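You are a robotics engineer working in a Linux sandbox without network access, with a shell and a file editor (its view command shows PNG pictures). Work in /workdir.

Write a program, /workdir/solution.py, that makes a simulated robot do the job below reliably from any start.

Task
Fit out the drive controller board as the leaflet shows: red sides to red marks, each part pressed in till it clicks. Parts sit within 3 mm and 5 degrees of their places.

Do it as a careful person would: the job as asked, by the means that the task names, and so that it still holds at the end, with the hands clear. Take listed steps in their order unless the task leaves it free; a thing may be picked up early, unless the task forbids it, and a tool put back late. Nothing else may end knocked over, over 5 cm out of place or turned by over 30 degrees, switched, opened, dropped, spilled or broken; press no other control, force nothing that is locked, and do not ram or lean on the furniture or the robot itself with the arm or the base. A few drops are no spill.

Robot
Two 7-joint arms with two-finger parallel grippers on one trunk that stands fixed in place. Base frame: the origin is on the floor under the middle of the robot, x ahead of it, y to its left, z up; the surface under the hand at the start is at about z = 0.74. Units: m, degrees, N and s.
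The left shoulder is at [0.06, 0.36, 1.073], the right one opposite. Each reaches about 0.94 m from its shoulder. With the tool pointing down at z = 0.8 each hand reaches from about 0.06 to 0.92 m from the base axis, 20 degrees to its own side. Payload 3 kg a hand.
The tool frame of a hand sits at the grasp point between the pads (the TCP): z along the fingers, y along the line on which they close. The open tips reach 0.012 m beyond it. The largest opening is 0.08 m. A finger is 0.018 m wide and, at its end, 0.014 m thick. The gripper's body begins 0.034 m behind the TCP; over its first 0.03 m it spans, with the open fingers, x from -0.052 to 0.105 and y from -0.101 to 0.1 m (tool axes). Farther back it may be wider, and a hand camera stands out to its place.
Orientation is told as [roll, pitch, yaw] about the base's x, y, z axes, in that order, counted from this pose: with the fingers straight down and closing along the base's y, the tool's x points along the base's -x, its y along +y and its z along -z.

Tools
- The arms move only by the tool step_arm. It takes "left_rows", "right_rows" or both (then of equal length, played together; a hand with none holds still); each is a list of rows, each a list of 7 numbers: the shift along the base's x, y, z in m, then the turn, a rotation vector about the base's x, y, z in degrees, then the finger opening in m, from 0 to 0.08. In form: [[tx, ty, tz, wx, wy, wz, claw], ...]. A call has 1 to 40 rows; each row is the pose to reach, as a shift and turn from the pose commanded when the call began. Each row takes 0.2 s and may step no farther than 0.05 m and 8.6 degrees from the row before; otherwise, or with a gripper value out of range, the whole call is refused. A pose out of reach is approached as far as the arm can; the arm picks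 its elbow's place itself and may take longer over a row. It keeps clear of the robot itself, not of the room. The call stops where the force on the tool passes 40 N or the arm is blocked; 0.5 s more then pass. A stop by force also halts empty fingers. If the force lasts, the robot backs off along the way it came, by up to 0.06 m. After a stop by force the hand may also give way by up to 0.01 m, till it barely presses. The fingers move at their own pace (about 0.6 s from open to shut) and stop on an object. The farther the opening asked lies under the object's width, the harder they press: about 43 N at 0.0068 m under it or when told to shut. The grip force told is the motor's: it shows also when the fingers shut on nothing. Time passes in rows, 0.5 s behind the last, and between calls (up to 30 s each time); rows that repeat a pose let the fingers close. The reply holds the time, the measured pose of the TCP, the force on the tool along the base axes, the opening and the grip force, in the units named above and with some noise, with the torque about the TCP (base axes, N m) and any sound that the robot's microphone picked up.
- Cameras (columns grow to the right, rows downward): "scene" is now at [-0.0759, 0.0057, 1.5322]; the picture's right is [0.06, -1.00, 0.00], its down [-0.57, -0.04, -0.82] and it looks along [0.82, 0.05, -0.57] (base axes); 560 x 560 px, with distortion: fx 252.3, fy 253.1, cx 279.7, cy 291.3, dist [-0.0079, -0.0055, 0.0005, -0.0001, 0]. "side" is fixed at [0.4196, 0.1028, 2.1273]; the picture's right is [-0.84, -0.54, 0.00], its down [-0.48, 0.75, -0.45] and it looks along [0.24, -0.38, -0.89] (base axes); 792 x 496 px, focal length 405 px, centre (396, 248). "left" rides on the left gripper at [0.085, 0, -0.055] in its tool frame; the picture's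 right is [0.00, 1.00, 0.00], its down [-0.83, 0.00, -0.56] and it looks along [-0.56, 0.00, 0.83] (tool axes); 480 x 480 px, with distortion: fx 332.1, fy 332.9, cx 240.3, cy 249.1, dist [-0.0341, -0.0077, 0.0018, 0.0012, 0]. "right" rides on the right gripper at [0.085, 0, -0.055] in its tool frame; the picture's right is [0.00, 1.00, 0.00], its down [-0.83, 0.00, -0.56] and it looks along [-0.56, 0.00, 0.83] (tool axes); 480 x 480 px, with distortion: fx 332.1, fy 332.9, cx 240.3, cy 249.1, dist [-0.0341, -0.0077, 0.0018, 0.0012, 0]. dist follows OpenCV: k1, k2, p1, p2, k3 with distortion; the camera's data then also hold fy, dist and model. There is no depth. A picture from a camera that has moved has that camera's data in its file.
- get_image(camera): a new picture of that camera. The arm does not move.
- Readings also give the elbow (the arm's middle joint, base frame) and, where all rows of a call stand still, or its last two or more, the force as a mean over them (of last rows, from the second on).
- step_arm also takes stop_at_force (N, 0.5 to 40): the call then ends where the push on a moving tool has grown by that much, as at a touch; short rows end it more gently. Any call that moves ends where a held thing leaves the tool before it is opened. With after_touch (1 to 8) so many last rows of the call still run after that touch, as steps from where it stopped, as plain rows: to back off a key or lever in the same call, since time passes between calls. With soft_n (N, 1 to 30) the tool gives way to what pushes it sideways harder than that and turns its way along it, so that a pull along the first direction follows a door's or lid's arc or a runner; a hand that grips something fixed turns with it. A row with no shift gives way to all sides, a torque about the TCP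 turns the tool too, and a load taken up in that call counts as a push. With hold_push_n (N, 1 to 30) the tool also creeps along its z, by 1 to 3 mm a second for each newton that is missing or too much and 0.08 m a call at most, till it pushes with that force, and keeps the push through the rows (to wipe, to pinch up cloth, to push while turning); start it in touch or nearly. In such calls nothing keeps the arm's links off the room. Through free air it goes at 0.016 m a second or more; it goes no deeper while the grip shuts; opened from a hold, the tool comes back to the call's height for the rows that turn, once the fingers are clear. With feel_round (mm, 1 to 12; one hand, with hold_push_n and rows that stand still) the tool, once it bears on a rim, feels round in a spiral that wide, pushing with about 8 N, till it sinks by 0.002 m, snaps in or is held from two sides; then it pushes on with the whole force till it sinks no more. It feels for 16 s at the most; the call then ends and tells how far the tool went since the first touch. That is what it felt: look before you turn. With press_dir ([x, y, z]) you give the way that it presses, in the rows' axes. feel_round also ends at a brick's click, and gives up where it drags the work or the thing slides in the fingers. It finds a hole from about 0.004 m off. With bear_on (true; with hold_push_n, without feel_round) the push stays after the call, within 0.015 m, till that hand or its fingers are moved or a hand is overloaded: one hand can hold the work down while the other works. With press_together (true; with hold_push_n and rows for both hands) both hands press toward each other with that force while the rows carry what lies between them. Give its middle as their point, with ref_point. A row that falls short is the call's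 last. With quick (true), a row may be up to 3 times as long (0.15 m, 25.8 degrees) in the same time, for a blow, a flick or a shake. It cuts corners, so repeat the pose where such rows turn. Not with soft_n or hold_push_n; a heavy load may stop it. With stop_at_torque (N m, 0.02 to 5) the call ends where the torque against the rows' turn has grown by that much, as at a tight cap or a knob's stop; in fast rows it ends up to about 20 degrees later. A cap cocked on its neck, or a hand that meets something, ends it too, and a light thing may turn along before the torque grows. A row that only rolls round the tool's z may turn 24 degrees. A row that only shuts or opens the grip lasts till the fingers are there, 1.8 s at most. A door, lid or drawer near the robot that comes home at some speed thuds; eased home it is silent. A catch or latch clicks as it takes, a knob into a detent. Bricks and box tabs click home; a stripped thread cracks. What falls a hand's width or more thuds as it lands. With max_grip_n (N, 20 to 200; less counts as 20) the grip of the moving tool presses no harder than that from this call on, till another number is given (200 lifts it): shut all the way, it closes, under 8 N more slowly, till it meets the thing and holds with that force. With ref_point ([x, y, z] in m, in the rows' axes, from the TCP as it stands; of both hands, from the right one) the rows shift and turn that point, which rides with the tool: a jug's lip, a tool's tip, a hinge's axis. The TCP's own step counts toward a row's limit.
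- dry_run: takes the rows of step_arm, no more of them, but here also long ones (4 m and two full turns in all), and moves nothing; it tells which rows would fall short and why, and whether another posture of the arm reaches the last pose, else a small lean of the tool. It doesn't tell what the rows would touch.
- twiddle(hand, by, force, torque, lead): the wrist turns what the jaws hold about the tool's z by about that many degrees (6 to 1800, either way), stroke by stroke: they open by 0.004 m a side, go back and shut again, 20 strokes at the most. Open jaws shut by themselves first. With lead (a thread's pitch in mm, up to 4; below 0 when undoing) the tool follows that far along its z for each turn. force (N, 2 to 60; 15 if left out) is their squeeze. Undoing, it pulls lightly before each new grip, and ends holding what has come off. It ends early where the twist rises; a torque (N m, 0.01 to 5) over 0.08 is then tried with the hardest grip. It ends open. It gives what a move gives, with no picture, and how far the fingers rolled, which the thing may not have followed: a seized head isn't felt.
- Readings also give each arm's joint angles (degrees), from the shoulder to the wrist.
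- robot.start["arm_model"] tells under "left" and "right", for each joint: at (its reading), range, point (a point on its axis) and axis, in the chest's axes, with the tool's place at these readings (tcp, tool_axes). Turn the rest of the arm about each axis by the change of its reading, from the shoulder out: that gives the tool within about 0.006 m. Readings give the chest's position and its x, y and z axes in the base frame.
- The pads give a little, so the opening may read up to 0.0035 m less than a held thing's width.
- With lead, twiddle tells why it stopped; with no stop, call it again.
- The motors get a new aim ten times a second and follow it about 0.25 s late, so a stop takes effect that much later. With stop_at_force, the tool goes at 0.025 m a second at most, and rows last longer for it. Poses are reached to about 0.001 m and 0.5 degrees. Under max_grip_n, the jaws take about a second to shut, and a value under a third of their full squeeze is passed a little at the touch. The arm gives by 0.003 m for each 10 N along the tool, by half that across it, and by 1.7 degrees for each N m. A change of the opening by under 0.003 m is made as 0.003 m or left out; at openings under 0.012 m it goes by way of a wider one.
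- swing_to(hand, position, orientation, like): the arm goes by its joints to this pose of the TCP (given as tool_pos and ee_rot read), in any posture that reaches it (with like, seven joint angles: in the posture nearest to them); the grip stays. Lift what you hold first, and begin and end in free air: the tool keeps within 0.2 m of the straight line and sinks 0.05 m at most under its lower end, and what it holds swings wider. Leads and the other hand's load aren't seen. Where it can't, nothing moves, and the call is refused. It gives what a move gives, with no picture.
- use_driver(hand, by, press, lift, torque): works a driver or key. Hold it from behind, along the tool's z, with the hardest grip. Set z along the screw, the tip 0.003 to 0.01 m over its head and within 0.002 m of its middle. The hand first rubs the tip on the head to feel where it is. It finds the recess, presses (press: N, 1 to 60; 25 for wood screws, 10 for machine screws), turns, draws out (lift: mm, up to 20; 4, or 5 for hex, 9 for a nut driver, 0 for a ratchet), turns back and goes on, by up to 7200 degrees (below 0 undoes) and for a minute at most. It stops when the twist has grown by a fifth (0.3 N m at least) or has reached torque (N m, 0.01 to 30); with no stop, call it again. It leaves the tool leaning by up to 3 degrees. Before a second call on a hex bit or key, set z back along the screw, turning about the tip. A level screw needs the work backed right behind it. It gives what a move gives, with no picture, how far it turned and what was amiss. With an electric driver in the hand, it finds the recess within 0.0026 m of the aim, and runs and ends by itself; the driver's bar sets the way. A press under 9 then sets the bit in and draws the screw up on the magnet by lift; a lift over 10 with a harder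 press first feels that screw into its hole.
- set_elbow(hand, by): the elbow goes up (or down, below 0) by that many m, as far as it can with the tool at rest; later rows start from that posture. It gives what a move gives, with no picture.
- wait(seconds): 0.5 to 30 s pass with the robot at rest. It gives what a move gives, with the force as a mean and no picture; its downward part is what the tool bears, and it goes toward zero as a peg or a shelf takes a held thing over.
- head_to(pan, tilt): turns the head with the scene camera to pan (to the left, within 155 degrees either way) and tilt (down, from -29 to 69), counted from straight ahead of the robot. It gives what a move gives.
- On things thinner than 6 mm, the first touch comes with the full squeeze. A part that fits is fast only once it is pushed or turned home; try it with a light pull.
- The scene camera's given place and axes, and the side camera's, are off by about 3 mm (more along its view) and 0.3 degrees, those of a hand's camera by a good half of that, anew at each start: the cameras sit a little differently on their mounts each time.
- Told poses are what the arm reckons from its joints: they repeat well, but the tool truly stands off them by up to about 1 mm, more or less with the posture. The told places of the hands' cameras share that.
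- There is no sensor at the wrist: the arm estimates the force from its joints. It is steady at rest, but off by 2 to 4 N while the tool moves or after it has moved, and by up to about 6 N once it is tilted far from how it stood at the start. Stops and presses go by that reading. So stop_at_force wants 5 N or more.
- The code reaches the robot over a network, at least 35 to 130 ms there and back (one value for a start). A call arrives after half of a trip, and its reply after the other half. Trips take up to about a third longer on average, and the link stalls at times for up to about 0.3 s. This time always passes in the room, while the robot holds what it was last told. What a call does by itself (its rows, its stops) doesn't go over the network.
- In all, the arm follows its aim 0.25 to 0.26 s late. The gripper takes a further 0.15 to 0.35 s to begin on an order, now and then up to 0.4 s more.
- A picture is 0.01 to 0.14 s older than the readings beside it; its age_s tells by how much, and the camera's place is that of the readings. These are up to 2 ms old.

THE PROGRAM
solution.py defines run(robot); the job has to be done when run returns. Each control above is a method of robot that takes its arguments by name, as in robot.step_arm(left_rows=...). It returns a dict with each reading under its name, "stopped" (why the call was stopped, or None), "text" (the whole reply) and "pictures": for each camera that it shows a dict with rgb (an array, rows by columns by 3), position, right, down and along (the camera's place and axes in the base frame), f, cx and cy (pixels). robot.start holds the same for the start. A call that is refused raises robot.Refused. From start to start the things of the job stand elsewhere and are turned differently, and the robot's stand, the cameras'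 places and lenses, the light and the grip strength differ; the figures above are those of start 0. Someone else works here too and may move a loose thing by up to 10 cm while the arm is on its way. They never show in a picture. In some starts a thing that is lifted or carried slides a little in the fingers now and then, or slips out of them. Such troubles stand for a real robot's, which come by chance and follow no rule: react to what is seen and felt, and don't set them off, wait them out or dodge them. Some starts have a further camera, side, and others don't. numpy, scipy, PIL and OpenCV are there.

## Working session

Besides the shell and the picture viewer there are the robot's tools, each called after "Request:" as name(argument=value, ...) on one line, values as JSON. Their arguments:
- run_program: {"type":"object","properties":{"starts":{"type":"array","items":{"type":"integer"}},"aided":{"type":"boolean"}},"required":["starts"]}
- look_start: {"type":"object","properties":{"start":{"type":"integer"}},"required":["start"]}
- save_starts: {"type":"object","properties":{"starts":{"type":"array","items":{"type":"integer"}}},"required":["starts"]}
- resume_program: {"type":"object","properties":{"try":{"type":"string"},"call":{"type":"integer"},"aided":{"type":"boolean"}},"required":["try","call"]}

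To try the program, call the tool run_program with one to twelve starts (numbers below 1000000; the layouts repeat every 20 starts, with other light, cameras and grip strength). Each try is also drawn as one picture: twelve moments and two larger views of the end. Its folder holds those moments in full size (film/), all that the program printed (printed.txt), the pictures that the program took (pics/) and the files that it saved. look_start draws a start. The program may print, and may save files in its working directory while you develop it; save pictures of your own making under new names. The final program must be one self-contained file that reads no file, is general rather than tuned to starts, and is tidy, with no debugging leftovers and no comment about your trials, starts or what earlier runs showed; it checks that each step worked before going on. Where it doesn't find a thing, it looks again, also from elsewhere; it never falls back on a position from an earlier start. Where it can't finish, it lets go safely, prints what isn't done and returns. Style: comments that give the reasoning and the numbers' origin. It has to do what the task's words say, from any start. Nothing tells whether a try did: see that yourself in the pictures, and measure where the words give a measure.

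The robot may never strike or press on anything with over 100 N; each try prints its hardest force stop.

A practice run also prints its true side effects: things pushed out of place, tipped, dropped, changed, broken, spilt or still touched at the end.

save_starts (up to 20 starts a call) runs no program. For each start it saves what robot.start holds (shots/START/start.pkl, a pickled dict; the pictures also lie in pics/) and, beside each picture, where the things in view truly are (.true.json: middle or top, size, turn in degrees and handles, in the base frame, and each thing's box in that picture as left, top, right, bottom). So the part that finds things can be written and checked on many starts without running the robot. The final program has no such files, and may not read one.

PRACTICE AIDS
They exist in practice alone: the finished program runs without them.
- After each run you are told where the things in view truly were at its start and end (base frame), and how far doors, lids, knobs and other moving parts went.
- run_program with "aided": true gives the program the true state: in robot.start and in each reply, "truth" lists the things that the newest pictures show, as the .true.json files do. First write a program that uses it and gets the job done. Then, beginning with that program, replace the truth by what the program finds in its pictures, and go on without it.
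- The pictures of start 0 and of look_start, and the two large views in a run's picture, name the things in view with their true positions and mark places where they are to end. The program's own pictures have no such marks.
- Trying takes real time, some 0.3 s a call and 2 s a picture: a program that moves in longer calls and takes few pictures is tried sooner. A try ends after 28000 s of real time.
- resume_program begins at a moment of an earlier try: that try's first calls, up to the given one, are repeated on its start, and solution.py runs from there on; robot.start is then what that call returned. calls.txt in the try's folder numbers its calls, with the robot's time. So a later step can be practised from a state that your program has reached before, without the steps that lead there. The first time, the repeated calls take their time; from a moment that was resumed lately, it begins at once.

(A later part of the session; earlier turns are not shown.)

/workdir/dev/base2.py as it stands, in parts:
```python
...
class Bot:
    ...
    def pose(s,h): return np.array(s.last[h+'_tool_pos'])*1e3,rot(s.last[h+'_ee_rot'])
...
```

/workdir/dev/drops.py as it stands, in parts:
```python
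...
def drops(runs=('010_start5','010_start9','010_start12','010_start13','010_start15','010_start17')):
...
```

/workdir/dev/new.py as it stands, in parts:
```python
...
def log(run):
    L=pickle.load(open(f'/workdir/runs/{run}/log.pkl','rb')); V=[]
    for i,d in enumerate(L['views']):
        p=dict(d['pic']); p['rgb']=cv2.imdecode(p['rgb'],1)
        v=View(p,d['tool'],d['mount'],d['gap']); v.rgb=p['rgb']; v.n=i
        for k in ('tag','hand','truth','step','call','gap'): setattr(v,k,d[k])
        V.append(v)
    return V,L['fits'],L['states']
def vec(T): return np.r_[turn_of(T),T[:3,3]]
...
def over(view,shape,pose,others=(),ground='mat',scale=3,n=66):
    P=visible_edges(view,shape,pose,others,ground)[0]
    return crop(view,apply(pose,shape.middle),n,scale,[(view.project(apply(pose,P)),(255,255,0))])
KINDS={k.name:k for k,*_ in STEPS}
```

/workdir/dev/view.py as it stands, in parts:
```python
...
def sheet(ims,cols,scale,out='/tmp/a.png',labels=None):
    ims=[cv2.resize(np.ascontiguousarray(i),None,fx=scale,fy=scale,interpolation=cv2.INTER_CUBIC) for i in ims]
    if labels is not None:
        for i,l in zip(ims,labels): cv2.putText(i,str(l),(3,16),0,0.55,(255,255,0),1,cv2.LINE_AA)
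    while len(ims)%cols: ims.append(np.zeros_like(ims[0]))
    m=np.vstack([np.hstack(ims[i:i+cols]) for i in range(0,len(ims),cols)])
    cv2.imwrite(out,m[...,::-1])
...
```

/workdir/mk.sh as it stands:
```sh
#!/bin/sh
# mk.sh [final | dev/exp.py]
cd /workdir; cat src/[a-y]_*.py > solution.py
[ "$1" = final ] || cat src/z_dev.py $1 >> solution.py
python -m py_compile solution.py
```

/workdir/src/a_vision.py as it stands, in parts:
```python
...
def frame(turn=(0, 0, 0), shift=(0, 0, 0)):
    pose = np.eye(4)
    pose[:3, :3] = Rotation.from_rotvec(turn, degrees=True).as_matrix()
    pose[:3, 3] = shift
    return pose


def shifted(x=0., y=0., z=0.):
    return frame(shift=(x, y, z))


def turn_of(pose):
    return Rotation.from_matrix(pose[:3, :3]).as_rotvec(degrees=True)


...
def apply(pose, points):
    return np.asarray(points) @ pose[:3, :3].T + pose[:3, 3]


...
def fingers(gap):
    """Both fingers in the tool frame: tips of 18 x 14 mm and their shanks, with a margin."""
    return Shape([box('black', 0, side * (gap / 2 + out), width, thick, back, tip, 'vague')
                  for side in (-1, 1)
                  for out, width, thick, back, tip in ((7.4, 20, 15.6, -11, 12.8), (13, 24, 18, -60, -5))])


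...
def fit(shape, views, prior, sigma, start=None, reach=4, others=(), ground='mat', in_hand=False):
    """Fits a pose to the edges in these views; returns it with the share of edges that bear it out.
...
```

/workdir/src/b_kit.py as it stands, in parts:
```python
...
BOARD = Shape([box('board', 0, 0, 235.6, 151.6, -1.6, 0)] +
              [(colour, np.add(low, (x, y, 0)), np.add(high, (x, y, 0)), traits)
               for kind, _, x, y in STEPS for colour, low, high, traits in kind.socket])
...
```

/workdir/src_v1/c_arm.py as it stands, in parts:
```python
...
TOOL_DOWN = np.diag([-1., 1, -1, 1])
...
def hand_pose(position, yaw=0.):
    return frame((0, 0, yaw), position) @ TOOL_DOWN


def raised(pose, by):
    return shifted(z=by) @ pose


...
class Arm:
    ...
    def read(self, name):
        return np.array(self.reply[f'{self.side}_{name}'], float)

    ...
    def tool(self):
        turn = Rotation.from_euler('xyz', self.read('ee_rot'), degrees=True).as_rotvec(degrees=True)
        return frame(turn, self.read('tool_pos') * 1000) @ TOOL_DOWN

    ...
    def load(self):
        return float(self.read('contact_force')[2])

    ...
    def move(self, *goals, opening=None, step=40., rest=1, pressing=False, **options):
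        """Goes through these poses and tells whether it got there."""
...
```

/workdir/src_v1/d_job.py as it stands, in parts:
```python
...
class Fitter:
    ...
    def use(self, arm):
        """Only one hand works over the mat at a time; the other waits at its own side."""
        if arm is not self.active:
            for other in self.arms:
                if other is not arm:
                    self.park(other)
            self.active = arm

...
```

```bash
cd /workdir && cat > dev/exp_dry.py <<'EOF'
def _run(robot):
    f=Fitter(robot); R,L=f.arms
    f.board=frame((0,0,-90),(692,-55,768))
    def dry(arm,*goals):
        ends = [np.r_[turn_of(pose @ TOOL_DOWN), pose[:3, 3]] for pose in (arm.aim, *goals)]
        path=[frame(row[:3], row[3:]) @ TOOL_DOWN for a,b in zip(ends,ends[1:]) for row in np.linspace(a,b,9)[1:]]
        rows = [[*(pose[:3, 3] - arm.aim[:3, 3]) / 1000, *turn_of(pose @ inv(arm.aim)), .03] for pose in path]
        return robot.dry_run(**{f'{arm.side}_rows': np.array(rows).tolist()})
    out=[]
    for arm,places in ((R,[(640,-147),(716,-130),(752,0),(700,-280),(600,-50)]),(L,[(640,-147),(700,150),(752,0)])):
        f.use(arm); arm.move(hand_pose((620,-100 if arm is R else 0,880)))
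        for k,p in enumerate(places):
            for yaw in range(-165,180,30):
                for lean in (0,30,45,-30,-45,-55):
                    g=frame((0,0,yaw),(*p,783))@frame((0,-lean,0))@TOOL_DOWN
                    r=dry(arm,raised(g,60),g)
                    if not out: print({k:v for k,v in r.items() if k!='pictures'})
                    out.append((arm.side,p,yaw,lean,r['text']))
    _pk.dump(out,open('dry.pkl','wb'))
    print(robot.start['arm_model'])
EOF
./mk.sh dev/exp_dry.py
```

```text
(no output)
```

Request:
run_program(starts=[0], aided=true)

```text
start 0: the program ran to its end; ended at 34 s after 580 calls; force stops 0; side effects: none; picture: runs/011_start0/film.png
truly, at the start (base frame, m): drive controller board middle [0.692, -0.055, 0.769], turned -90.0 degrees; purple driver module middle [0.762, 0.23, 0.761], turned -90.0 degrees; green terminal block middle [0.826, 0.23, 0.762], turned -90.0 degrees; purple driver module middle [0.762, 0.188, 0.761], turned -90.0 degrees; green terminal block middle [0.826, 0.188, 0.762], turned -90.0 degrees; purple driver module middle [0.762, 0.146, 0.761], turned -90.0 degrees; green terminal block middle [0.826, 0.146, 0.762], turned -90.0 degrees; purple driver module middle [0.762, 0.104, 0.761], turned -90.0 degrees; green terminal block middle [0.826, 0.104, 0.762], turned -90.0 degrees; orange terminal block middle [0.826, -0.34, 0.762], turned -90.0 degrees; red fuse middle [0.824, -0.215, 0.763], turned -90.0 degrees; blue fuse middle [0.824, -0.253, 0.763], turned -90.0 degrees; yellow fuse middle [0.824, -0.291, 0.763], turned -90.0 degrees; blue processor module middle [0.702, 0.205, 0.758], turned -90.0 degrees; black radio module middle [0.702, 0.125, 0.758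], turned -90.0 degrees; grey relay middle [0.757, -0.235, 0.77], turned -90.0 degrees
truly, at the end (base frame, m): drive controller board middle [0.692, -0.055, 0.769], turned -90.0 degrees; purple driver module middle [0.762, 0.23, 0.761], turned -90.0 degrees; green terminal block middle [0.826, 0.23, 0.762], turned -90.0 degrees; purple driver module middle [0.762, 0.188, 0.761], turned -90.0 degrees; green terminal block middle [0.826, 0.188, 0.762], turned -90.0 degrees; purple driver module middle [0.762, 0.146, 0.761], turned -90.0 degrees; green terminal block middle [0.826, 0.146, 0.762], turned -90.0 degrees; purple driver module middle [0.762, 0.104, 0.761], turned -90.0 degrees; green terminal block middle [0.826, 0.104, 0.762], turned -90.0 degrees; orange terminal block middle [0.826, -0.34, 0.762], turned -90.0 degrees; red fuse middle [0.824, -0.215, 0.763], turned -90.0 degrees; blue fuse middle [0.824, -0.253, 0.763], turned -90.0 degrees; yellow fuse middle [0.824, -0.291, 0.763], turned -90.0 degrees; blue processor module middle [0.702, 0.205, 0.758], turned -90.0 degrees; black radio module middle [0.702, 0.125, 0.758], turned -90.0 degrees; grey relay middle [0.757, -0.235, 0.77], turned -90.0 degrees
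nal block', 'centre': [0.826, -0.34, 0.762], 'size': [0.016, 0.012, 0.02], 'yaw': -90.0, 'tilt': 2, 'foot_top_z': [0.752, 0.772]}, {'name': 'red fuse', 'centre': [0.824, -0.215, 0.763], 'size': [0.005, 0.019, 0.019], 'yaw': -90.0, 'tilt': 0, 'foot_top_z': [0.753, 0.773]}, {'name': 'blue fuse', 'centre': [0.824, -0.253, 0.763], 'size': [0.005, 0.019, 0.019], 'yaw': -90.0, 'tilt': 0, 'foot_top_z': [0.753, 0.773]}, {'name': 'yellow fuse', 'centre': [0.824, -0.291, 0.763], 'size': [0.005, 0.019, 0.019], 'yaw': -90.0, 'tilt': 0, 'foot_top_z': [0.753, 0.773]}, {'name': 'blue processor module', 'centre': [0.702, 0.205, 0.758], 'size': [0.046, 0.018, 0.014], 'yaw': -90.0, 'tilt': 0, 'foot_top_z': [0.751, 0.765]}, {'name': 'black radio module', 'centre': [0.702, 0.125, 0.758], 'size': [0.034, 0.022, 0.013], 'yaw': -90.0, 'tilt': 0, 'foot_top_z': [0.751, 0.764]}, {'name': 'grey relay', 'centre': [0.757, -0.235, 0.77], 'size': [0.023, 0.016, 0.034], 'yaw': -90.0, 'tilt': 0, 'foot_top_z': [0.753, 0.787]}]}
{'left': {'at': [17.23, -7.25, 5.4, 137.98, 0.91, 49.25, 21.91], 'range': [[-164.0, 164.0], [-99.0, 99.0], [-164.0, 164.0], [6.0, 174.0], [-164.0, 164.0], [-33.0, 179.0], [-209.0, 119.0]], 'point': [[0.06, 0.36, 0.0], [0.06, 0.36, 0.0], [0.0219, 0.3718, 0.3135], [0.0974, 0.3403, 0.3238], [0.4166, 0.2099, 0.1357], [0.4166, 0.2099, 0.1357], [0.4982, 0.177, 0.0287]], 'axis': [[0.0, 0.0, -1.0], [0.2961, 0.9551, 0.0], [0.1206, -0.0374, -0.992], [0.384, 0.9232, 0.0119], [-0.7024, 0.2838, 0.6528], [0.3745, 0.9272, -0.0002], [0.0001, 0.0001, 1.0]], 'slides': [False, False, False, False, False, False, False], 'tcp': [0.4982, 0.1769, -0.0713], 'tool_axes': [[-1.0, 0.0014, 0.0001], [0.0014, 1.0, -0.0001], [-0.0001, -0.0001, -1.0]]}, 'right': {'at': [9.75, -4.77, 5.19, 133.73, 0.52, 50.95, 14.54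], 'range': [[-164.0, 164.0], [-99.0, 99.0], [-164.0, 164.0], [6.0, 174.0], [-164.0, 164.0], [-33.0, 179.0], [-209.0, 119.0]], 'point': [[0.06, -0.36, 0.0], [0.06, -0.36, 0.0], [0.0341, -0.3645, 0.3149], [0.1135, -0.3432, 0.3217], [0.4525, -0.2543, 0.1443], [0.4525, -0.2543, 0.1443], [0.5378, -0.2321, 0.0374]], 'axis': [[0.0, 0.0, 1.0], [-0.1693, 0.9856, 0.0], [-0.082, -0.0141, 0.9965], [-0.2575, 0.9663, -0.0075], [0.7524, 0.1956, -0.629], [-0.2519, 0.9677, -0.0004], [0.0014, -0.0001, -1.0]], 'slides': [False, False, False, False, False, False, False], 'tcp': [0.5379, -0.2321, -0.0626], 'tool_axes': [[-1.0, -0.0008, -0.0014], [-0.0008, 1.0, -0.0001], [0.0014, -0.0001, -1.0]]}}
real 92 s
```

```bash
cd /workdir && head -c 700 runs/011_start0/printed.txt; echo; python - <<'EOF'
import pickle,re,collections
o=pickle.load(open('runs/011_start0/dry.pkl','rb'))
c=collections.Counter(re.sub(r'[-\d.]+','#',t) for *_,t in o)
for k,v in c.most_common(12): print(v,k[:400])
last=None
for side,p,yaw,lean,t in o:
    if (side,p)!=last: print('\n',side,p,end=' '); last=(side,p)
    if lean==0: print(' %d:'%yaw,end='')
    print('.' if 'short' not in t or 'no row' in t.lower() else 'X',end='')
EOF
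```

```text
{'stopped': None, 'text': 'right hand would fall short: row 7, 8, 9, 10, 11, 12, 13, 14, 15, 16 (row 7: joint 7 at its end (1 is at the shoulder); short by 0.002 m and 5.0 degrees; another posture of the arm reaches the last pose)', 'right hand would fall short': 'row 7, 8, 9, 10, 11, 12, 13, 14, 15, 16 (row 7: joint 7 at its end (1 is at the shoulder); short by 0.002 m and 5.0 degrees; another posture of the arm reaches the last pose)', 'truth': [{'name': 'drive controller board', 'centre': [0.692, -0.055, 0.769], 'size': [0.25, 0.166, 0.037], 'yaw': -90.0, 'tilt': 0, 'foot_top_z': [0.751, 0.788]}, {'name': 'purple driver module', 'centre': [0.762, 0.23, 0.761], 'size': [0.02, 0.015, 0.019]
416 every row is in reach
13 left hand would fall short: row #, #, #, #, #, #, #, #, #, #, # (row #: the arm is stretched; short by # m and # degrees; no clear posture reaches the last pose from here)
12 right hand would fall short: row #, #, #, #, #, #, #, #, # (row #: the arm is stretched; short by # m and # degrees; no clear posture reaches the last pose from here; it does with the tool turned by [#, #, #] degrees about the base axes)
12 left hand would fall short: row #, #, #, #, #, #, #, #, #, #, #, # (row #: the arm is stretched; short by # m and # degrees; no clear posture reaches the last pose from here)
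8 right hand would fall short: row #, #, #, #, #, #, #, #, #, #, #, # (row #: the arm is stretched; short by # m and # degrees; no clear posture reaches the last pose from here)
8 left hand would fall short: row #, #, #, #, #, #, #, #, # (row #: the arm is stretched; short by # m and # degrees; no clear posture reaches the last pose from here; it does with the tool turned by [#, #, #] degrees about the base axes)
8 left hand would fall short: row #, #, #, #, #, #, #, #, #, #, #, #, # (row #: the arm is stretched; short by # m and # degrees; no clear posture reaches the last pose from here)
7 right hand would fall short: row #, #, #, #, #, #, #, #, #, # (row #: the arm is stretched; short by # m and # degrees; no clear posture reaches the last pose from here; it does with the tool turned by [#, #, #] degrees about the base axes)
7 right hand would fall short: row #, #, #, #, #, #, #, #, #, #, # (row #: the arm is stretched; short by # m and # degrees; no clear posture reaches the last pose from here)
6 right hand would fall short: row #, #, #, #, #, #, #, #, #, # (row #: the arm is stretched; short by # m and # degrees; no clear posture reaches the last pose from here)
6 left hand would fall short: row #, #, #, #, #, #, #, #, #, # (row #: the arm is stretched; short by # m and # degrees; no clear posture reaches the last pose from here; it does with the tool turned by [#, #, #] degrees about the base axes)
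5 right hand would fall short: row #, #, #, #, #, #, #, #, #, # (row #: joint # at its end (# is at the shoulder); short by # m and # degrees; another posture of the arm reaches the last pose)

 right (640, -147)  -165:XXX... -135:.XX... -105:...... -75:...... -45:...... -15:...... 15:.....X 45:.....X 75:...... 105:...... 135:...... 165:......
 right (716, -130)  -165:XXXX.. -135:XXX... -105:...... -75:...... -45:...... -15:....XX 15:...XXX 45:....XX 75:.....X 105:...... 135:...... 165:..X...
 right (752, 0)  -165:XXXXX. -135:XXX... -105:.XX... -75:.XX... -45:...XXX -15:...XXX 15:...XXX 45:...XXX 75:...XXX 105:...XXX 135:.XX... 165:.XX...
 right (700, -280)  -165:XXX... -135:..X... -105:...... -75:...... -45:...... -15:....XX 15:....XX 45:.....X 75:...... 105:...... 135:...... 165:......
 right (600, -50)  -165:XXXX.. -135:XXX... -105:...... -75:...... -45:...... -15:...... 15:.....X 45:.....X 75:...... 105:...... 135:...... 165:......
 left (640, -147)  -165:.XX..X -135:...XXX -105:...XXX -75:...XXX -45:...XXX -15:...XXX 15:...XXX 45:.XX..X 75:.XX... 105:XXX... 135:XXXX.. 165:XXXXX.
 left (700, 150)  -165:..X... -135:...... -105:...... -75:...... -45:....XX -15:....XX 15:....XX 45:...... 75:...... 105:...... 135:.XX... 165:XXXX..
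 left (752, 0)  -165:.XX... -135:.XX... -105:...XXX -75:...XXX -45:...XXX -15:...XXX 15:...XXX 45:...XXX 75:.XX... 105:.XX... 135:XXX... 165:XXXXX.
```

```bash
cd /workdir && cat > /tmp/t.py <<'EOF'
exec(open('/workdir/dev/new.py').read())
o=pickle.load(open('runs/011_start0/dry.pkl','rb'))
rows=[]
for side,p,yaw,lean,t in o:
    s=1 if side=='left' else -1
    g=frame((0,0,yaw),(*p,783))@frame((0,-lean,0))@TOOL_DOWN
    sh=np.array([60,360*s,1073.]); w=apply(g,(0,0,-207))-sh
    rel=s*(yaw-np.degrees(np.arctan2(w[1],w[0])))
    rows.append((norm(w),rel,'in reach' in t,'stretched' in t,'joint 7' in t,t,lean))
ok=[r for r in rows if r[2]]
print('ok dist',np.sort([r[0] for r in ok])[-12:])
print('stretched',np.sort([r[0] for r in rows if r[3]])[:25])
print('ok rel',np.sort([r[1] for r in ok])[-12:], np.sort([r[1] for r in ok])[:5])
print('j7',sorted([(round(r[1]),r[6]) for r in rows if r[4]])[:14])
for r in rows:
    if not r[2] and r[0]<792 and r[1]<130: print(r[0],r[1],r[6],r[5][-190:])
EOF
python /tmp/t.py
```

```text
ok dist [790.6  790.6  791.9  791.9  795.59 797.43 797.97 800.02 800.02 802.17 806.61 806.61]
stretched [793.74 795.59 803.17 804.2  805.32 805.99 806.04 806.15 812.9  812.9  816.3  816.3  816.3  816.3  817.95 819.58 821.12 822.62 824.64 824.64 824.64 824.64 828.69 831.12 832.25]
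ok rel [184.04 184.23 185.47 185.71 186.2  186.76 187.11 195.9  195.9  199.32 200.27 213.05] [-161.91 -160.89 -157.87 -153.81 -151.7 ]
j7 [(138, 30), (146, 0), (150, 30), (154, 0), (159, 45), (162, 0), (162, 0), (165, 0), (165, 30), (165, 30), (172, 0), (176, -30), (176, 0), (177, 30)]
711.3668271856508 -112.0722741067759 -55  would fall short: row 5, 6, 7, 8, 9, 10, 11, 12, 13, 14, 15, 16 (row 5: the arm would meet the other arm; short by 0.004 m and 4.0 degrees; another posture of the arm reaches the last pose)
778.2916544915091 -86.13846585520739 -30 left hand would fall short: row 9, 10, 11, 12, 13, 14, 15, 16 (row 9: the arm would meet the other arm; short by 0.005 m and 0.0 degrees; another posture of the arm reaches the last pose)
787.649515870316 -82.97231500624957 -45 ould meet the other arm; short by 0.016 m and 15.0 degrees; no clear posture reaches the last pose from here; it does with the tool turned by [-7.0, -8.0, -11.0] degrees about the base axes)
778.291654491509 93.86153414479261 30  would meet the other arm; short by 0.007 m and 0.0 degrees; no clear posture reaches the last pose from here; it does with the tool turned by [-9.0, -9.0, -7.0] degrees about the base axes)
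787.649515870316 97.02768499375043 45 would meet the other arm; short by 0.011 m and 4.0 degrees; no clear posture reaches the last pose from here; it does with the tool turned by [-7.0, -8.0, -11.0] degrees about the base axes)
```

```bash
cd /workdir && cat > /tmp/t.py <<'EOF'
exec(open('/workdir/dev/new.py').read())
import glob,json
for s in range(0,20,3):
    T={}
    for f in glob.glob(f'shots/{s}/**/*.true.json',recursive=True):
        j=json.load(open(f)); j=j if isinstance(j,list) else j.get('things',j)
        for t in j:
            c=t.get('centre',t.get('middle'))
            if c: T[tuple(c)]=t['name']
    b=[np.array(c) for c,n in T.items() if 'board' in n][0]
    print(s,b,[(n.split()[1][:5]+n[0],int(-(c[1]-b[1])*1000),int((c[0]-b[0])*1000)) for c,n in sorted(T.items(),key=lambda x:-x[0][1]) if 'board' not in n])
EOF
python /tmp/t.py; ls /tmp/loc.pkl; python - <<'EOF'
import pickle
print(len(pickle.load(open('/tmp/loc.pkl','rb'))))
EOF
```

```text
0 [ 0.69 -0.06  0.77] [('drivep', -285, 70), ('termig', -285, 134), ('proceb', -260, 10), ('drivep', -243, 70), ('termig', -243, 134), ('drivep', -200, 70), ('termig', -200, 134), ('radiob', -180, 10), ('drivep', -159, 70), ('termig', -159, 134), ('fuser', 160, 132), ('relayg', 180, 65), ('fuseb', 198, 132), ('fusey', 236, 132), ('termio', 285, 134)]
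3 [ 0.69 -0.06  0.77] [('drivep', -285, 70), ('termig', -285, 134), ('proceb', -261, 10), ('drivep', -243, 70), ('termig', -243, 134), ('drivep', -200, 70), ('termig', -200, 134), ('radiob', -180, 10), ('drivep', -159, 70), ('termig', -159, 134), ('fuser', 160, 132), ('relayg', 180, 65), ('fuseb', 198, 132), ('fusey', 236, 132), ('termio', 285, 134)]
6 [ 0.69 -0.05  0.77] [('drivep', -284, 71), ('termig', -284, 135), ('proceb', -260, 11), ('drivep', -242, 71), ('termig', -242, 135), ('drivep', -200, 71), ('termig', -200, 135), ('radiob', -180, 11), ('drivep', -158, 70), ('termig', -158, 135), ('fuser', 160, 132), ('relayg', 181, 65), ('fuseb', 199, 131), ('fusey', 237, 131), ('termio', 286, 133)]
9 [ 0.69 -0.06  0.77] [('drivep', -285, 70), ('termig', -285, 134), ('proceb', -260, 10), ('drivep', -243, 70), ('termig', -243, 134), ('drivep', -200, 70), ('termig', -200, 134), ('radiob', -180, 10), ('drivep', -159, 70), ('termig', -159, 134), ('fuser', 160, 132), ('relayg', 180, 65), ('fuseb', 198, 132), ('fusey', 236, 132), ('termio', 285, 134)]
12 [ 0.69 -0.05  0.77] [('termig', -289, 126), ('drivep', -287, 62), ('proceb', -261, 3), ('termig', -247, 127), ('drivep', -245, 63), ('displt', -218, -55), ('termig', -205, 129), ('drivep', -203, 64), ('radiob', -180, 5), ('termig', -163, 130), ('drivep', -161, 66), ('relayg', 178, 70), ('gyrow', 180, 0), ('relayg', 238, 72), ('termio', 281, 142)]
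15 [ 0.69 -0.06  0.77] [('drivep', -285, 70), ('termig', -285, 134), ('proceb', -261, 10), ('drivep', -243, 70), ('termig', -243, 134), ('drivep', -200, 70), ('termig', -200, 134), ('radiob', -180, 10), ('drivep', -159, 70), ('termig', -159, 134), ('fuser', 160, 132), ('relayg', 180, 65), ('fuseb', 198, 132), ('fusey', 236, 132), ('termio', 285, 134)]
18 [ 0.69 -0.06  0.77] [('drivep', -285, 70), ('termig', -285, 134), ('proceb', -260, 10), ('drivep', -243, 70), ('termig', -243, 134), ('drivep', -200, 70), ('termig', -200, 134), ('radiob', -180, 10), ('drivep', -159, 70), ('termig', -159, 134), ('fuser', 160, 132), ('relayg', 180, 65), ('fuseb', 198, 132), ('fusey', 236, 132), ('termio', 285, 134)]
/tmp/loc.pkl
36
```

```bash
cd /workdir && cat > /tmp/t.py <<'EOF'
import sys; __name__='x'
exec(open('/workdir/dev/drops.py').read())
V,F,S=log('010_start6')
T={}
for v in V[:12]:
    for t in v.truth or []:
        if 'centre' in t: T[tuple(t['centre'])]=t
b=[np.array(c) for c,n in T.items() if 'board' in n['name']][0]
print([(t['name'],int(-(c[1]-b[1])*1000),int((c[0]-b[0])*1000)) for c,t in T.items() if c[1]<b[1]-.1])
D=list(drops())
import collections
C=collections.defaultdict(list)
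for d in D:
    for t in sorted(d['truth'],key=lambda t:norm(np.array(t['centre'][:2])*1000-d['at'][:2]))[:1]:
        C[d['step'][0].name].append((t['tilt'],round(t['foot_top_z'][0]*1000)))
for k,v in C.items(): print(k,v)
EOF
python /tmp/t.py
```

```text
[('orange terminal block', 286, 133), ('red fuse', 160, 132), ('grey relay', 181, 65), ('grey relay', 241, 64), ('blue fuse', 199, 131), ('yellow fuse', 237, 131), ('white gyro module', 180, -5), ('blue fuse', 199, 132)]
orange terminal block [(90, 751), (0, 770)]
green terminal block [(90, 751), (90, 751), (90, 751), (0, 760), (90, 751), (180, 751), (90, 751), (180, 751)]
driver [(0, 751), (0, 751), (0, 751), (0, 751), (0, 751), (48, 750), (37, 771), (0, 751), (37, 771), (0, 751), (30, 774), (0, 751), (38, 771), (16, 774)]
red fuse [(180, 768), (87, 767), (89, 767), (87, 750), (88, 750)]
blue fuse [(40, 772), (87, 750), (0, 753), (40, 772), (40, 772)]
yellow fuse [(87, 750), (87, 750), (38, 771), (145, 751), (87, 759)]
radio [(0, 768), (0, 751), (0, 768), (0, 768), (29, 769)]
processor [(0, 751), (177, 749), (46, 766), (0, 751), (0, 751)]
relay [(49, 772), (57, 747), (90, 751), (90, 751), (0, 751), (0, 751), (23, 775), (0, 751), (96, 770), (96, 770), (90, 751), (91, 761)]
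knob [(0, 751)]
```

```bash
cd /workdir && grep -ho "\[['\"].*\]$" runs/010_*/trace.txt runs/008_*/trace.txt | sed 's/[0-9.]\+/#/g' | sort | uniq -c | sort -rn | head -20 | cut -c1-220; python - <<'EOF'
exec(open('/workdir/dev/new.py').read())
import collections
C=collections.defaultdict(list)
for r in ('010_start6','010_start7','010_start8','010_start11','008_start1','008_start2'):
    V,F,S=log(r)
    for f in F:
        if f['name']!='BOARD' and f['tag'].startswith(('inspect','measure')): C[f['name'],f['tag'][:7]].append(f['support'])
        if f['name']=='BOARD': C['BOARD',f['tag'][:7]].append(f['support'])
for k,v in sorted(C.items()): print(k,np.percentile(v,(0,10,50,100)))
V,F,S=log('010_start6')
ims=[v.rgb[::-1,::-1] for v in V[:7]]
cv2.imwrite('/tmp/a.png',np.hstack([ims[0],ims[2],ims[3]])[...,::-1])
EOF
```

```text
    715 ['stops so far: #, the hardest at # N']
    144 ['heard: snap']
     35 ['stops so far: #, the hardest at # N', 'stopped in row # (left hand): the force on the tool passed its limit at # N (the readings are from after the stop); the commanded pose is now the measured one']
     34 ['heard: snap', 'stops so far: #, the hardest at # N']
     21 ["stopped in row # (left hand): the force on the tool changed by as much as was asked; the commanded pose now lies on the row's line, as far along as the tool got"]
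     16 ["stopped in row # (right hand): the force on the tool changed by as much as was asked; the commanded pose now lies on the row's line, as far along as the tool got"]
      7 ['the left tool went since the first touch: [-#, #, -#]', 'heard: snap', 'stopped in row # (left hand): it sank and bears again, or is held from two sides; the commanded pose is now the measured one']
      5 ['the right tool went since the first touch: [-#, -#, -#]', 'heard: snap', 'stopped in row # (right hand): it sank and bears again, or is held from two sides; the commanded pose is now the measured one']
      5 ['the left tool went since the first touch: [-#, #, -#]', 'stopped in row # (left hand): it sank and bears again, or is held from two sides; the commanded pose is now the measured one']
      4 ['the right tool went since the first touch: [-#, #, -#]', 'heard: snap', 'stopped in row # (right hand): it sank and bears again, or is held from two sides; the commanded pose is now the measured one']
      4 ['the left tool went since the first touch: [#, #, -#]', 'heard: snap', 'stopped in row # (left hand): it sank and bears again, or is held from two sides; the commanded pose is now the measured one']
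      3 ['the right tool went since the first touch: [#, -#, -#]', 'heard: snap', 'stopped in row # (right hand): it sank and bears again, or is held from two sides; the commanded pose is now the measured one']
      3 ['stopped in row # (left hand): the held thing left the tool; the commanded pose is now the measured one']
      3 ['heard: snap', 'stops so far: #, the hardest at # N', 'stopped in row # (left hand): the force on the tool passed its limit at # N (the readings are from after the stop); the commanded pose is now the measured o
      3 ['heard: snap', 'stopped in row # (left hand): the force on the tool passed its limit at # N (the readings are from after the stop); the commanded pose is now the measured one']
      2 ['the right tool went since the first touch: [-#, -#, #]', 'stopped in row # (right hand): it sank and bears again, or is held from two sides; the commanded pose is now the measured one']
      2 ['the left tool went since the first touch: [-#, -#, -#]', 'heard: snap', 'stopped in row # (left hand): it sank and bears again, or is held from two sides; the commanded pose is now the measured one']
      2 ['the left tool went since the first touch: [#, -#, -#]', 'heard: snap', 'stopped in row # (left hand): it sank and bears again, or is held from two sides; the commanded pose is now the measured one']
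      2 ['stopped in row # (right hand): the force on the tool passed its limit at # N (the readings are from after the stop); the commanded pose is now the measured one']
      1 ['the right tool went since the first touch: [-#, -#, -#]', 'stopped in row # (right hand): it sank and bears again, or is held from two sides; the commanded pose is now the measured one']
('BOARD', 'calibra') [0.88 0.89 0.91 0.95]
('BOARD', 'find_bo') [0.8  0.85 0.88 0.9 ]
('BOARD', 'inspect') [0.26 0.77 0.86 0.96]
('BOARD', 'measure') [0.63 0.71 0.82 0.97]
('blue fuse', 'inspect') [0.99 0.99 1.   1.  ]
('blue fuse', 'measure') [0.15 0.17 0.28 0.45]
('display', 'inspect') [0.75 0.77 0.87 0.96]
('display', 'measure') [0.67 0.71 0.8  0.87]
('driver', 'inspect') [0.74 0.8  0.89 0.92]
('driver', 'measure') [0.67 0.79 0.92 0.96]
('green terminal block', 'inspect') [0.75 0.77 0.81 0.93]
('green terminal block', 'measure') [0.19 0.29 0.5  0.63]
('gyro', 'inspect') [0.81 0.83 0.88 0.9 ]
('gyro', 'measure') [0.85 0.89 0.94 0.97]
('knob', 'inspect') [0.64 0.66 0.67 0.71]
('knob', 'measure') [0.58 0.59 0.64 0.66]
('orange terminal block', 'inspect') [0.78 0.78 0.8  0.85]
('orange terminal block', 'measure') [0.48 0.48 0.51 0.71]
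('processor', 'inspect') [0.72 0.81 0.89 0.89]
('processor', 'measure') [0.84 0.87 0.93 0.96]
('radio', 'inspect') [0.85 0.85 0.89 0.95]
('radio', 'measure') [0.21 0.24 0.84 0.98]
('red fuse', 'inspect') [0.99 0.99 1.   1.  ]
('red fuse', 'measure') [0.   0.12 0.25 0.35]
('relay', 'inspect') [0.76 0.78 0.83 0.9 ]
('relay', 'measure') [0.47 0.48 0.53 0.59]
('yellow fuse', 'inspect') [0.99 0.99 1.   1.  ]
('yellow fuse', 'measure') [0.15 0.15 0.25 0.35]
```

View /tmp/a.png

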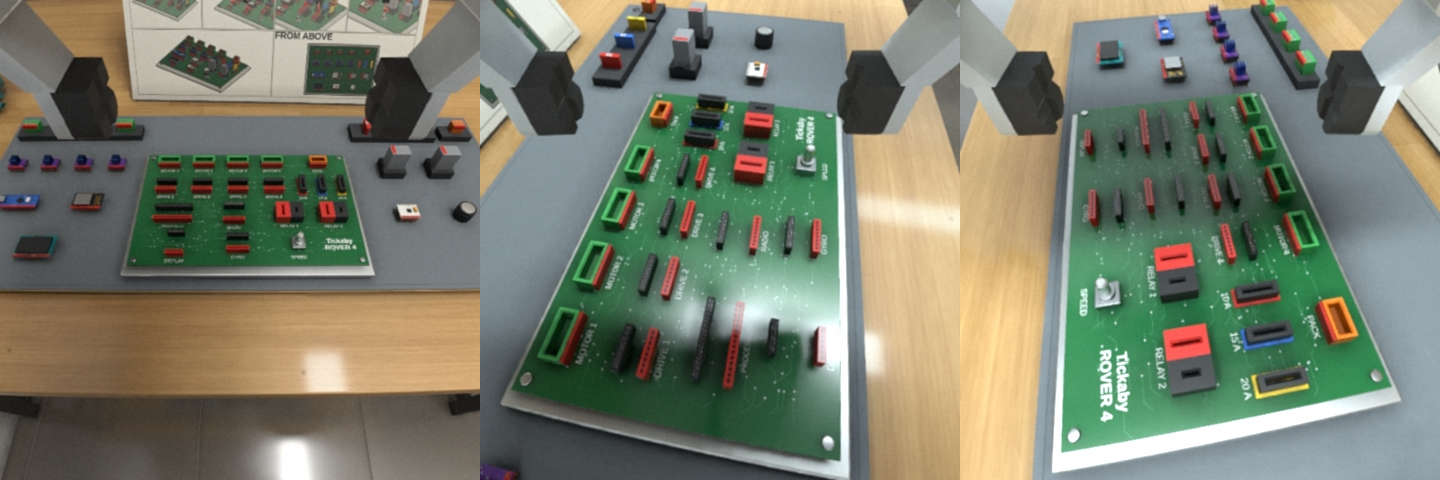

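```bash
cd /workdir && cat > dev/inhand.py <<'EOF'
exec(open('/workdir/dev/new.py').read())
import collections
C=collections.defaultdict(list); ims=[]
for r in ('010_start6','010_start7','010_start8','010_start11','008_start1','008_start2','008_start3'):
    V,F,S=log(r); seen=set()
    for i,f in enumerate(F):
        if f['in_hand'] and f['step'] not in seen:
            seen.add(f['step'])
            v=V[f['views'][0]]; k=KINDS[f['name']]; b=F[i-1]['pose']; held=f['prior']
            R=[fit(k.shape,[v],shifted(z=z)@held,(1.5,.5,.5,.5,.4,1.),reach=3,others=[(BOARD,b)],ground='board',in_hand=True) for z in (0,1.5,3,4.5)]
            j=max(range(4),key=lambda j:R[j][1]-.02*j)
            C[k.name].append(np.r_[vec(inv(held)@R[j][0]),R[j][1],j])
            if r in('010_start6','010_start8') and f['step'] in('10 A','20 A','MOTOR 1','RELAY 1'): ims.append(over(v,k.shape,v.tool@R[j][0],[(BOARD,b)],'board',3,60))
for k,v in C.items():
    v=np.array(v); print(k,'mean',v.mean(0),'sd',v.std(0)[:7],'\n    z',np.sort(v[:,5])[:4],'minsup',v[:,6].min().round(2))
sheet(ims,4)
EOF
python dev/inhand.py
```

```text
orange terminal block mean [-0.01  0.   -0.   -0.    0.01  0.01  0.6   0.14] sd [0.1  0.02 0.   0.05 0.02 0.62 0.09] 
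    z [-1.49  0.12  0.12  0.21] minsup 0.52
green terminal block mean [ 0.24 -0.01  0.   -0.04 -0.   -0.03  0.51  0.11] sd [0.16 0.02 0.01 0.02 0.04 0.65 0.05] 
    z [-2.74 -1.36 -0.51 -0.44] minsup 0.41
driver mean [-0.01 -0.01 -0.   -0.05 -0.    0.09  0.87  0.  ] sd [0.06 0.01 0.02 0.07 0.02 0.11 0.09] 
    z [-0.14 -0.05 -0.04 -0.04] minsup 0.66
red fuse mean [ 0.02 -0.01 -0.01 -0.04 -0.01 -1.09  0.39  0.71] sd [0.05 0.01 0.01 0.07 0.01 1.53 0.25] 
    z [-4.5  -1.53 -1.45 -0.15] minsup 0.15
blue fuse mean [ 0.04 -0.   -0.   -0.   -0.    0.02  0.3   0.  ] sd [0.05 0.   0.   0.01 0.01 0.11 0.11] 
    z [-0.09 -0.06 -0.06 -0.02] minsup 0.15
yellow fuse mean [ 0.02  0.    0.    0.01 -0.   -0.24  0.23  0.14] sd [0.03 0.   0.   0.03 0.01 0.52 0.06] 
    z [-1.5  -0.09 -0.05 -0.04] minsup 0.15
radio mean [ 0.2  -0.07  0.05 -0.05  0.06 -0.05  0.9   0.29] sd [0.18 0.11 0.11 0.09 0.04 0.85 0.05] 
    z [-2.13  0.2   0.21  0.27] minsup 0.83
processor mean [-0.46 -0.04  0.01 -0.13 -0.03 -0.06  0.92  0.  ] sd [0.14 0.09 0.08 0.12 0.04 0.05 0.04] 
    z [-0.14 -0.12 -0.05 -0.04] minsup 0.84
display mean [ 0.05  0.   -0.01 -0.07  0.04  0.09  0.77  0.  ] sd [0.12 0.11 0.09 0.08 0.01 0.06 0.09] 
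    z [0.03 0.05 0.06 0.08] minsup 0.65
gyro mean [-0.04  0.04 -0.04 -0.07  0.    0.29  0.94  0.  ] sd [0.08 0.04 0.05 0.12 0.03 0.34 0.02] 
    z [0.05 0.09 0.15 0.18] minsup 0.91
relay mean [-0.12 -0.02 -0.01 -0.03 -0.01  0.06  0.54  0.  ] sd [0.09 0.05 0.02 0.08 0.03 0.11 0.03] 
    z [-0.06 -0.05 -0.05 -0.03] minsup 0.48
knob mean [ 0.17 -0.01 -0.   -0.03  0.02  0.17  0.62  0.  ] sd [0.1  0.02 0.   0.1  0.01 0.04 0.03] 
    z [0.1  0.14 0.17 0.18] minsup 0.57Traceback (most recent call last):
  File "/workdir/dev/inhand.py", line 16, in <module>
    sheet(ims,4)
    ~~~~~^^^^^^^
TypeError: sheet() missing 1 required positional argument: 'scale'
```

View /tmp/a.png

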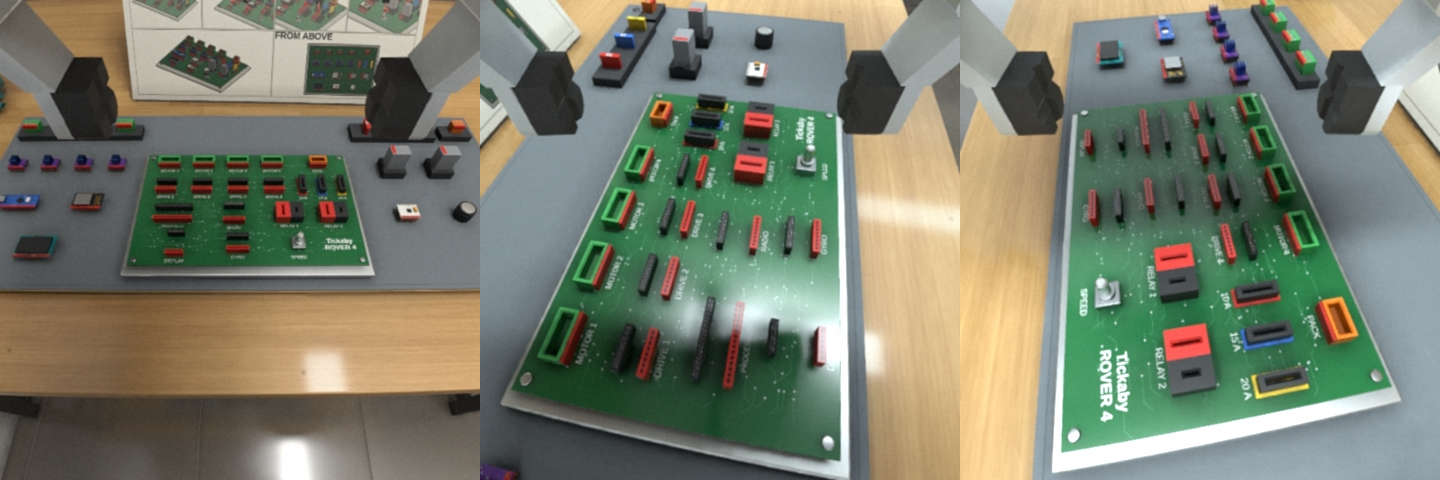

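```bash
cd /workdir && sed -i 's/sheet(ims,4)/sheet(ims,4,1)/' dev/inhand.py && sed -n 1,40p dev/view.py | grep -n -A8 "def sheet" && python dev/inhand.py >/dev/null
```

```text
3:def sheet(ims,cols,scale,out='/tmp/a.png',labels=None):
4-    ims=[cv2.resize(np.ascontiguousarray(i),None,fx=scale,fy=scale,interpolation=cv2.INTER_CUBIC) for i in ims]
5-    if labels is not None:
6-        for i,l in zip(ims,labels): cv2.putText(i,str(l),(3,16),0,0.55,(255,255,0),1,cv2.LINE_AA)
7-    while len(ims)%cols: ims.append(np.zeros_like(ims[0]))
8-    m=np.vstack([np.hstack(ims[i:i+cols]) for i in range(0,len(ims),cols)])
9-    cv2.imwrite(out,m[...,::-1])
10-def proj(p,P):
11-    R=np.array([p['right'],p['down'],p['along']]); U,_,Vt=np.linalg.svd(R); R=U@Vt
```

View /tmp/a.png

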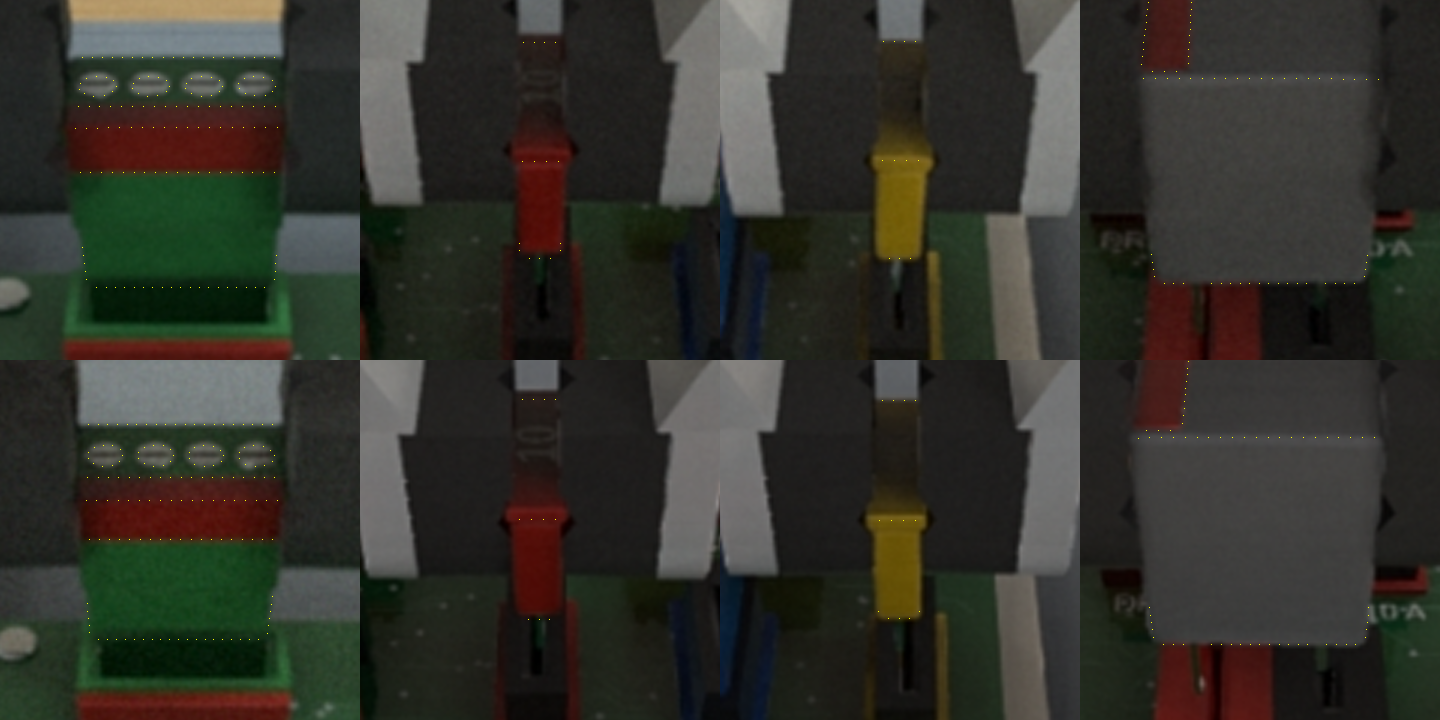

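```bash
cd /workdir && sed -i 's/((7.4, 20, 15.6, -11, 12.8), (13, 24, 18, -60, -5))/((8.1, 20, 14.2, -11, 12.8), (13, 24, 18, -60, -5))/' src/a_vision.py && sed -i "s/others=\[(BOARD,b)\],ground='board',in_hand=True/others=[(BOARD,b),(v.fingers,v.tool)],ground='board',in_hand=True/" dev/inhand.py && python dev/inhand.py
```

```text
orange terminal block mean [-0.04  0.01 -0.    0.    0.02  0.    0.59  0.14] sd [0.1  0.02 0.   0.07 0.02 0.62 0.07] 
    z [-1.51  0.11  0.12  0.2 ] minsup 0.52
green terminal block mean [ 0.22 -0.01  0.   -0.03  0.   -0.04  0.44  0.11] sd [0.16 0.02 0.01 0.03 0.04 0.65 0.05] 
    z [-2.75 -1.37 -0.52 -0.45] minsup 0.33
driver mean [-0.02 -0.01  0.   -0.05 -0.    0.09  0.81  0.  ] sd [0.06 0.01 0.02 0.08 0.02 0.11 0.08] 
    z [-0.15 -0.05 -0.04 -0.03] minsup 0.63
red fuse mean [ 0.06  0.   -0.01 -0.03 -0.01 -0.48  0.46  0.29] sd [0.05 0.02 0.01 0.08 0.01 0.66 0.05] 
    z [-1.53 -1.51 -0.19 -0.15] minsup 0.39
blue fuse mean [ 0.04 -0.   -0.   -0.02 -0.   -0.17  0.43  0.14] sd [0.06 0.02 0.02 0.1  0.01 0.52 0.06] 
    z [-1.41 -0.06 -0.05 -0.02] minsup 0.31
yellow fuse mean [ 0.01 -0.01 -0.   -0.04 -0.    0.01  0.5   0.  ] sd [0.06 0.02 0.02 0.11 0.01 0.09 0.07] 
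    z [-0.09 -0.06 -0.04 -0.03] minsup 0.4
radio mean [ 0.26 -0.07  0.05 -0.05  0.04 -0.02  0.83  0.14] sd [0.15 0.11 0.11 0.09 0.02 0.76 0.05] 
    z [-1.87  0.2   0.21  0.26] minsup 0.78
processor mean [-0.48 -0.04  0.02 -0.13 -0.02 -0.07  0.9   0.  ] sd [0.14 0.09 0.08 0.12 0.04 0.05 0.04] 
    z [-0.14 -0.12 -0.1  -0.05] minsup 0.84
display mean [ 0.03  0.   -0.02 -0.07  0.05  0.08  0.73  0.  ] sd [0.12 0.11 0.09 0.08 0.02 0.06 0.09] 
    z [0.02 0.03 0.05 0.05] minsup 0.6
gyro mean [-0.05  0.05 -0.05 -0.06  0.01  0.28  0.89  0.  ] sd [0.09 0.04 0.05 0.13 0.03 0.35 0.02] 
    z [0.04 0.08 0.12 0.17] minsup 0.87
relay mean [-0.15 -0.02  0.    0.   -0.01  0.05  0.58  0.  ] sd [0.09 0.05 0.02 0.08 0.03 0.12 0.04] 
    z [-0.08 -0.04 -0.03 -0.03] minsup 0.48
knob mean [ 0.17 -0.01  0.   -0.03  0.02  0.17  0.56  0.  ] sd [0.1  0.02 0.   0.1  0.01 0.04 0.03] 
    z [0.1  0.14 0.17 0.18] minsup 0.51
```

```bash
cd /workdir && cat > /tmp/t.py <<'EOF'
exec(open('/workdir/dev/new.py').read())
ims=[];lab=[]
for r in ('010_start6','010_start7','010_start8','010_start11','008_start1','008_start2','008_start3'):
    V,F,S=log(r); seen=set()
    for i,f in enumerate(F):
        if f['in_hand'] and f['step'] not in seen:
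            seen.add(f['step'])
            v=V[f['views'][0]]; k=KINDS[f['name']]; b=F[i-1]['pose']; held=f['prior']
            if not('fuse' in k.name or 'term' in k.name or 'radio' in k.name): continue
            O=[(BOARD,b),(v.fingers,v.tool)]
            R=[fit(k.shape,[v],shifted(z=z)@held,(1.5,.5,.5,.5,.4,1.),reach=3,others=O,ground='board',in_hand=True) for z in (0,1.5,3,4.5)]
            j=max(range(4),key=lambda j:R[j][1]-.02*j)
            if j:
                print(r,f['step'],[(round(vec(inv(held)@p)[5],1),round(s,2)) for p,s in R])
                ims.append(over(v,k.shape,v.tool@held,O,'board',3,56)); lab.append(r[4:]+f['step'])
sheet(ims,4,1,labels=lab)
EOF
python /tmp/t.py | sed 's/np.float64//g'
```

```text
010_start6 MOTOR 2 [((-0.1), (0.23)), ((-1.4), (0.44)), ((-3.4), (0.18)), ((-4.9), (0.21))]
010_start6 15 A [((-0.1), (0.37)), ((-1.4), (0.42)), ((-3.0), (0.4)), ((-4.5), (0.34))]
010_start7 10 A [((0.0), (0.43)), ((-1.5), (0.46)), ((-3.0), (0.42)), ((-4.5), (0.42))]
010_start7 RADIO [((-0.1), (0.27)), ((-1.9), (0.9)), ((-2.1), (0.92)), ((-4.6), (0.22))]
008_start3 PACK [((0.1), (0.38)), ((-1.5), (0.69)), ((-2.9), (0.24)), ((-4.7), (0.18))]
008_start3 MOTOR 3 [((-0.0), (0.02)), ((-1.3), (0.16)), ((-2.7), (0.37)), ((-4.6), (0.17))]
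008_start3 10 A [((0.0), (0.45)), ((-1.5), (0.49)), ((-3.0), (0.46)), ((-4.5), (0.39))]
```

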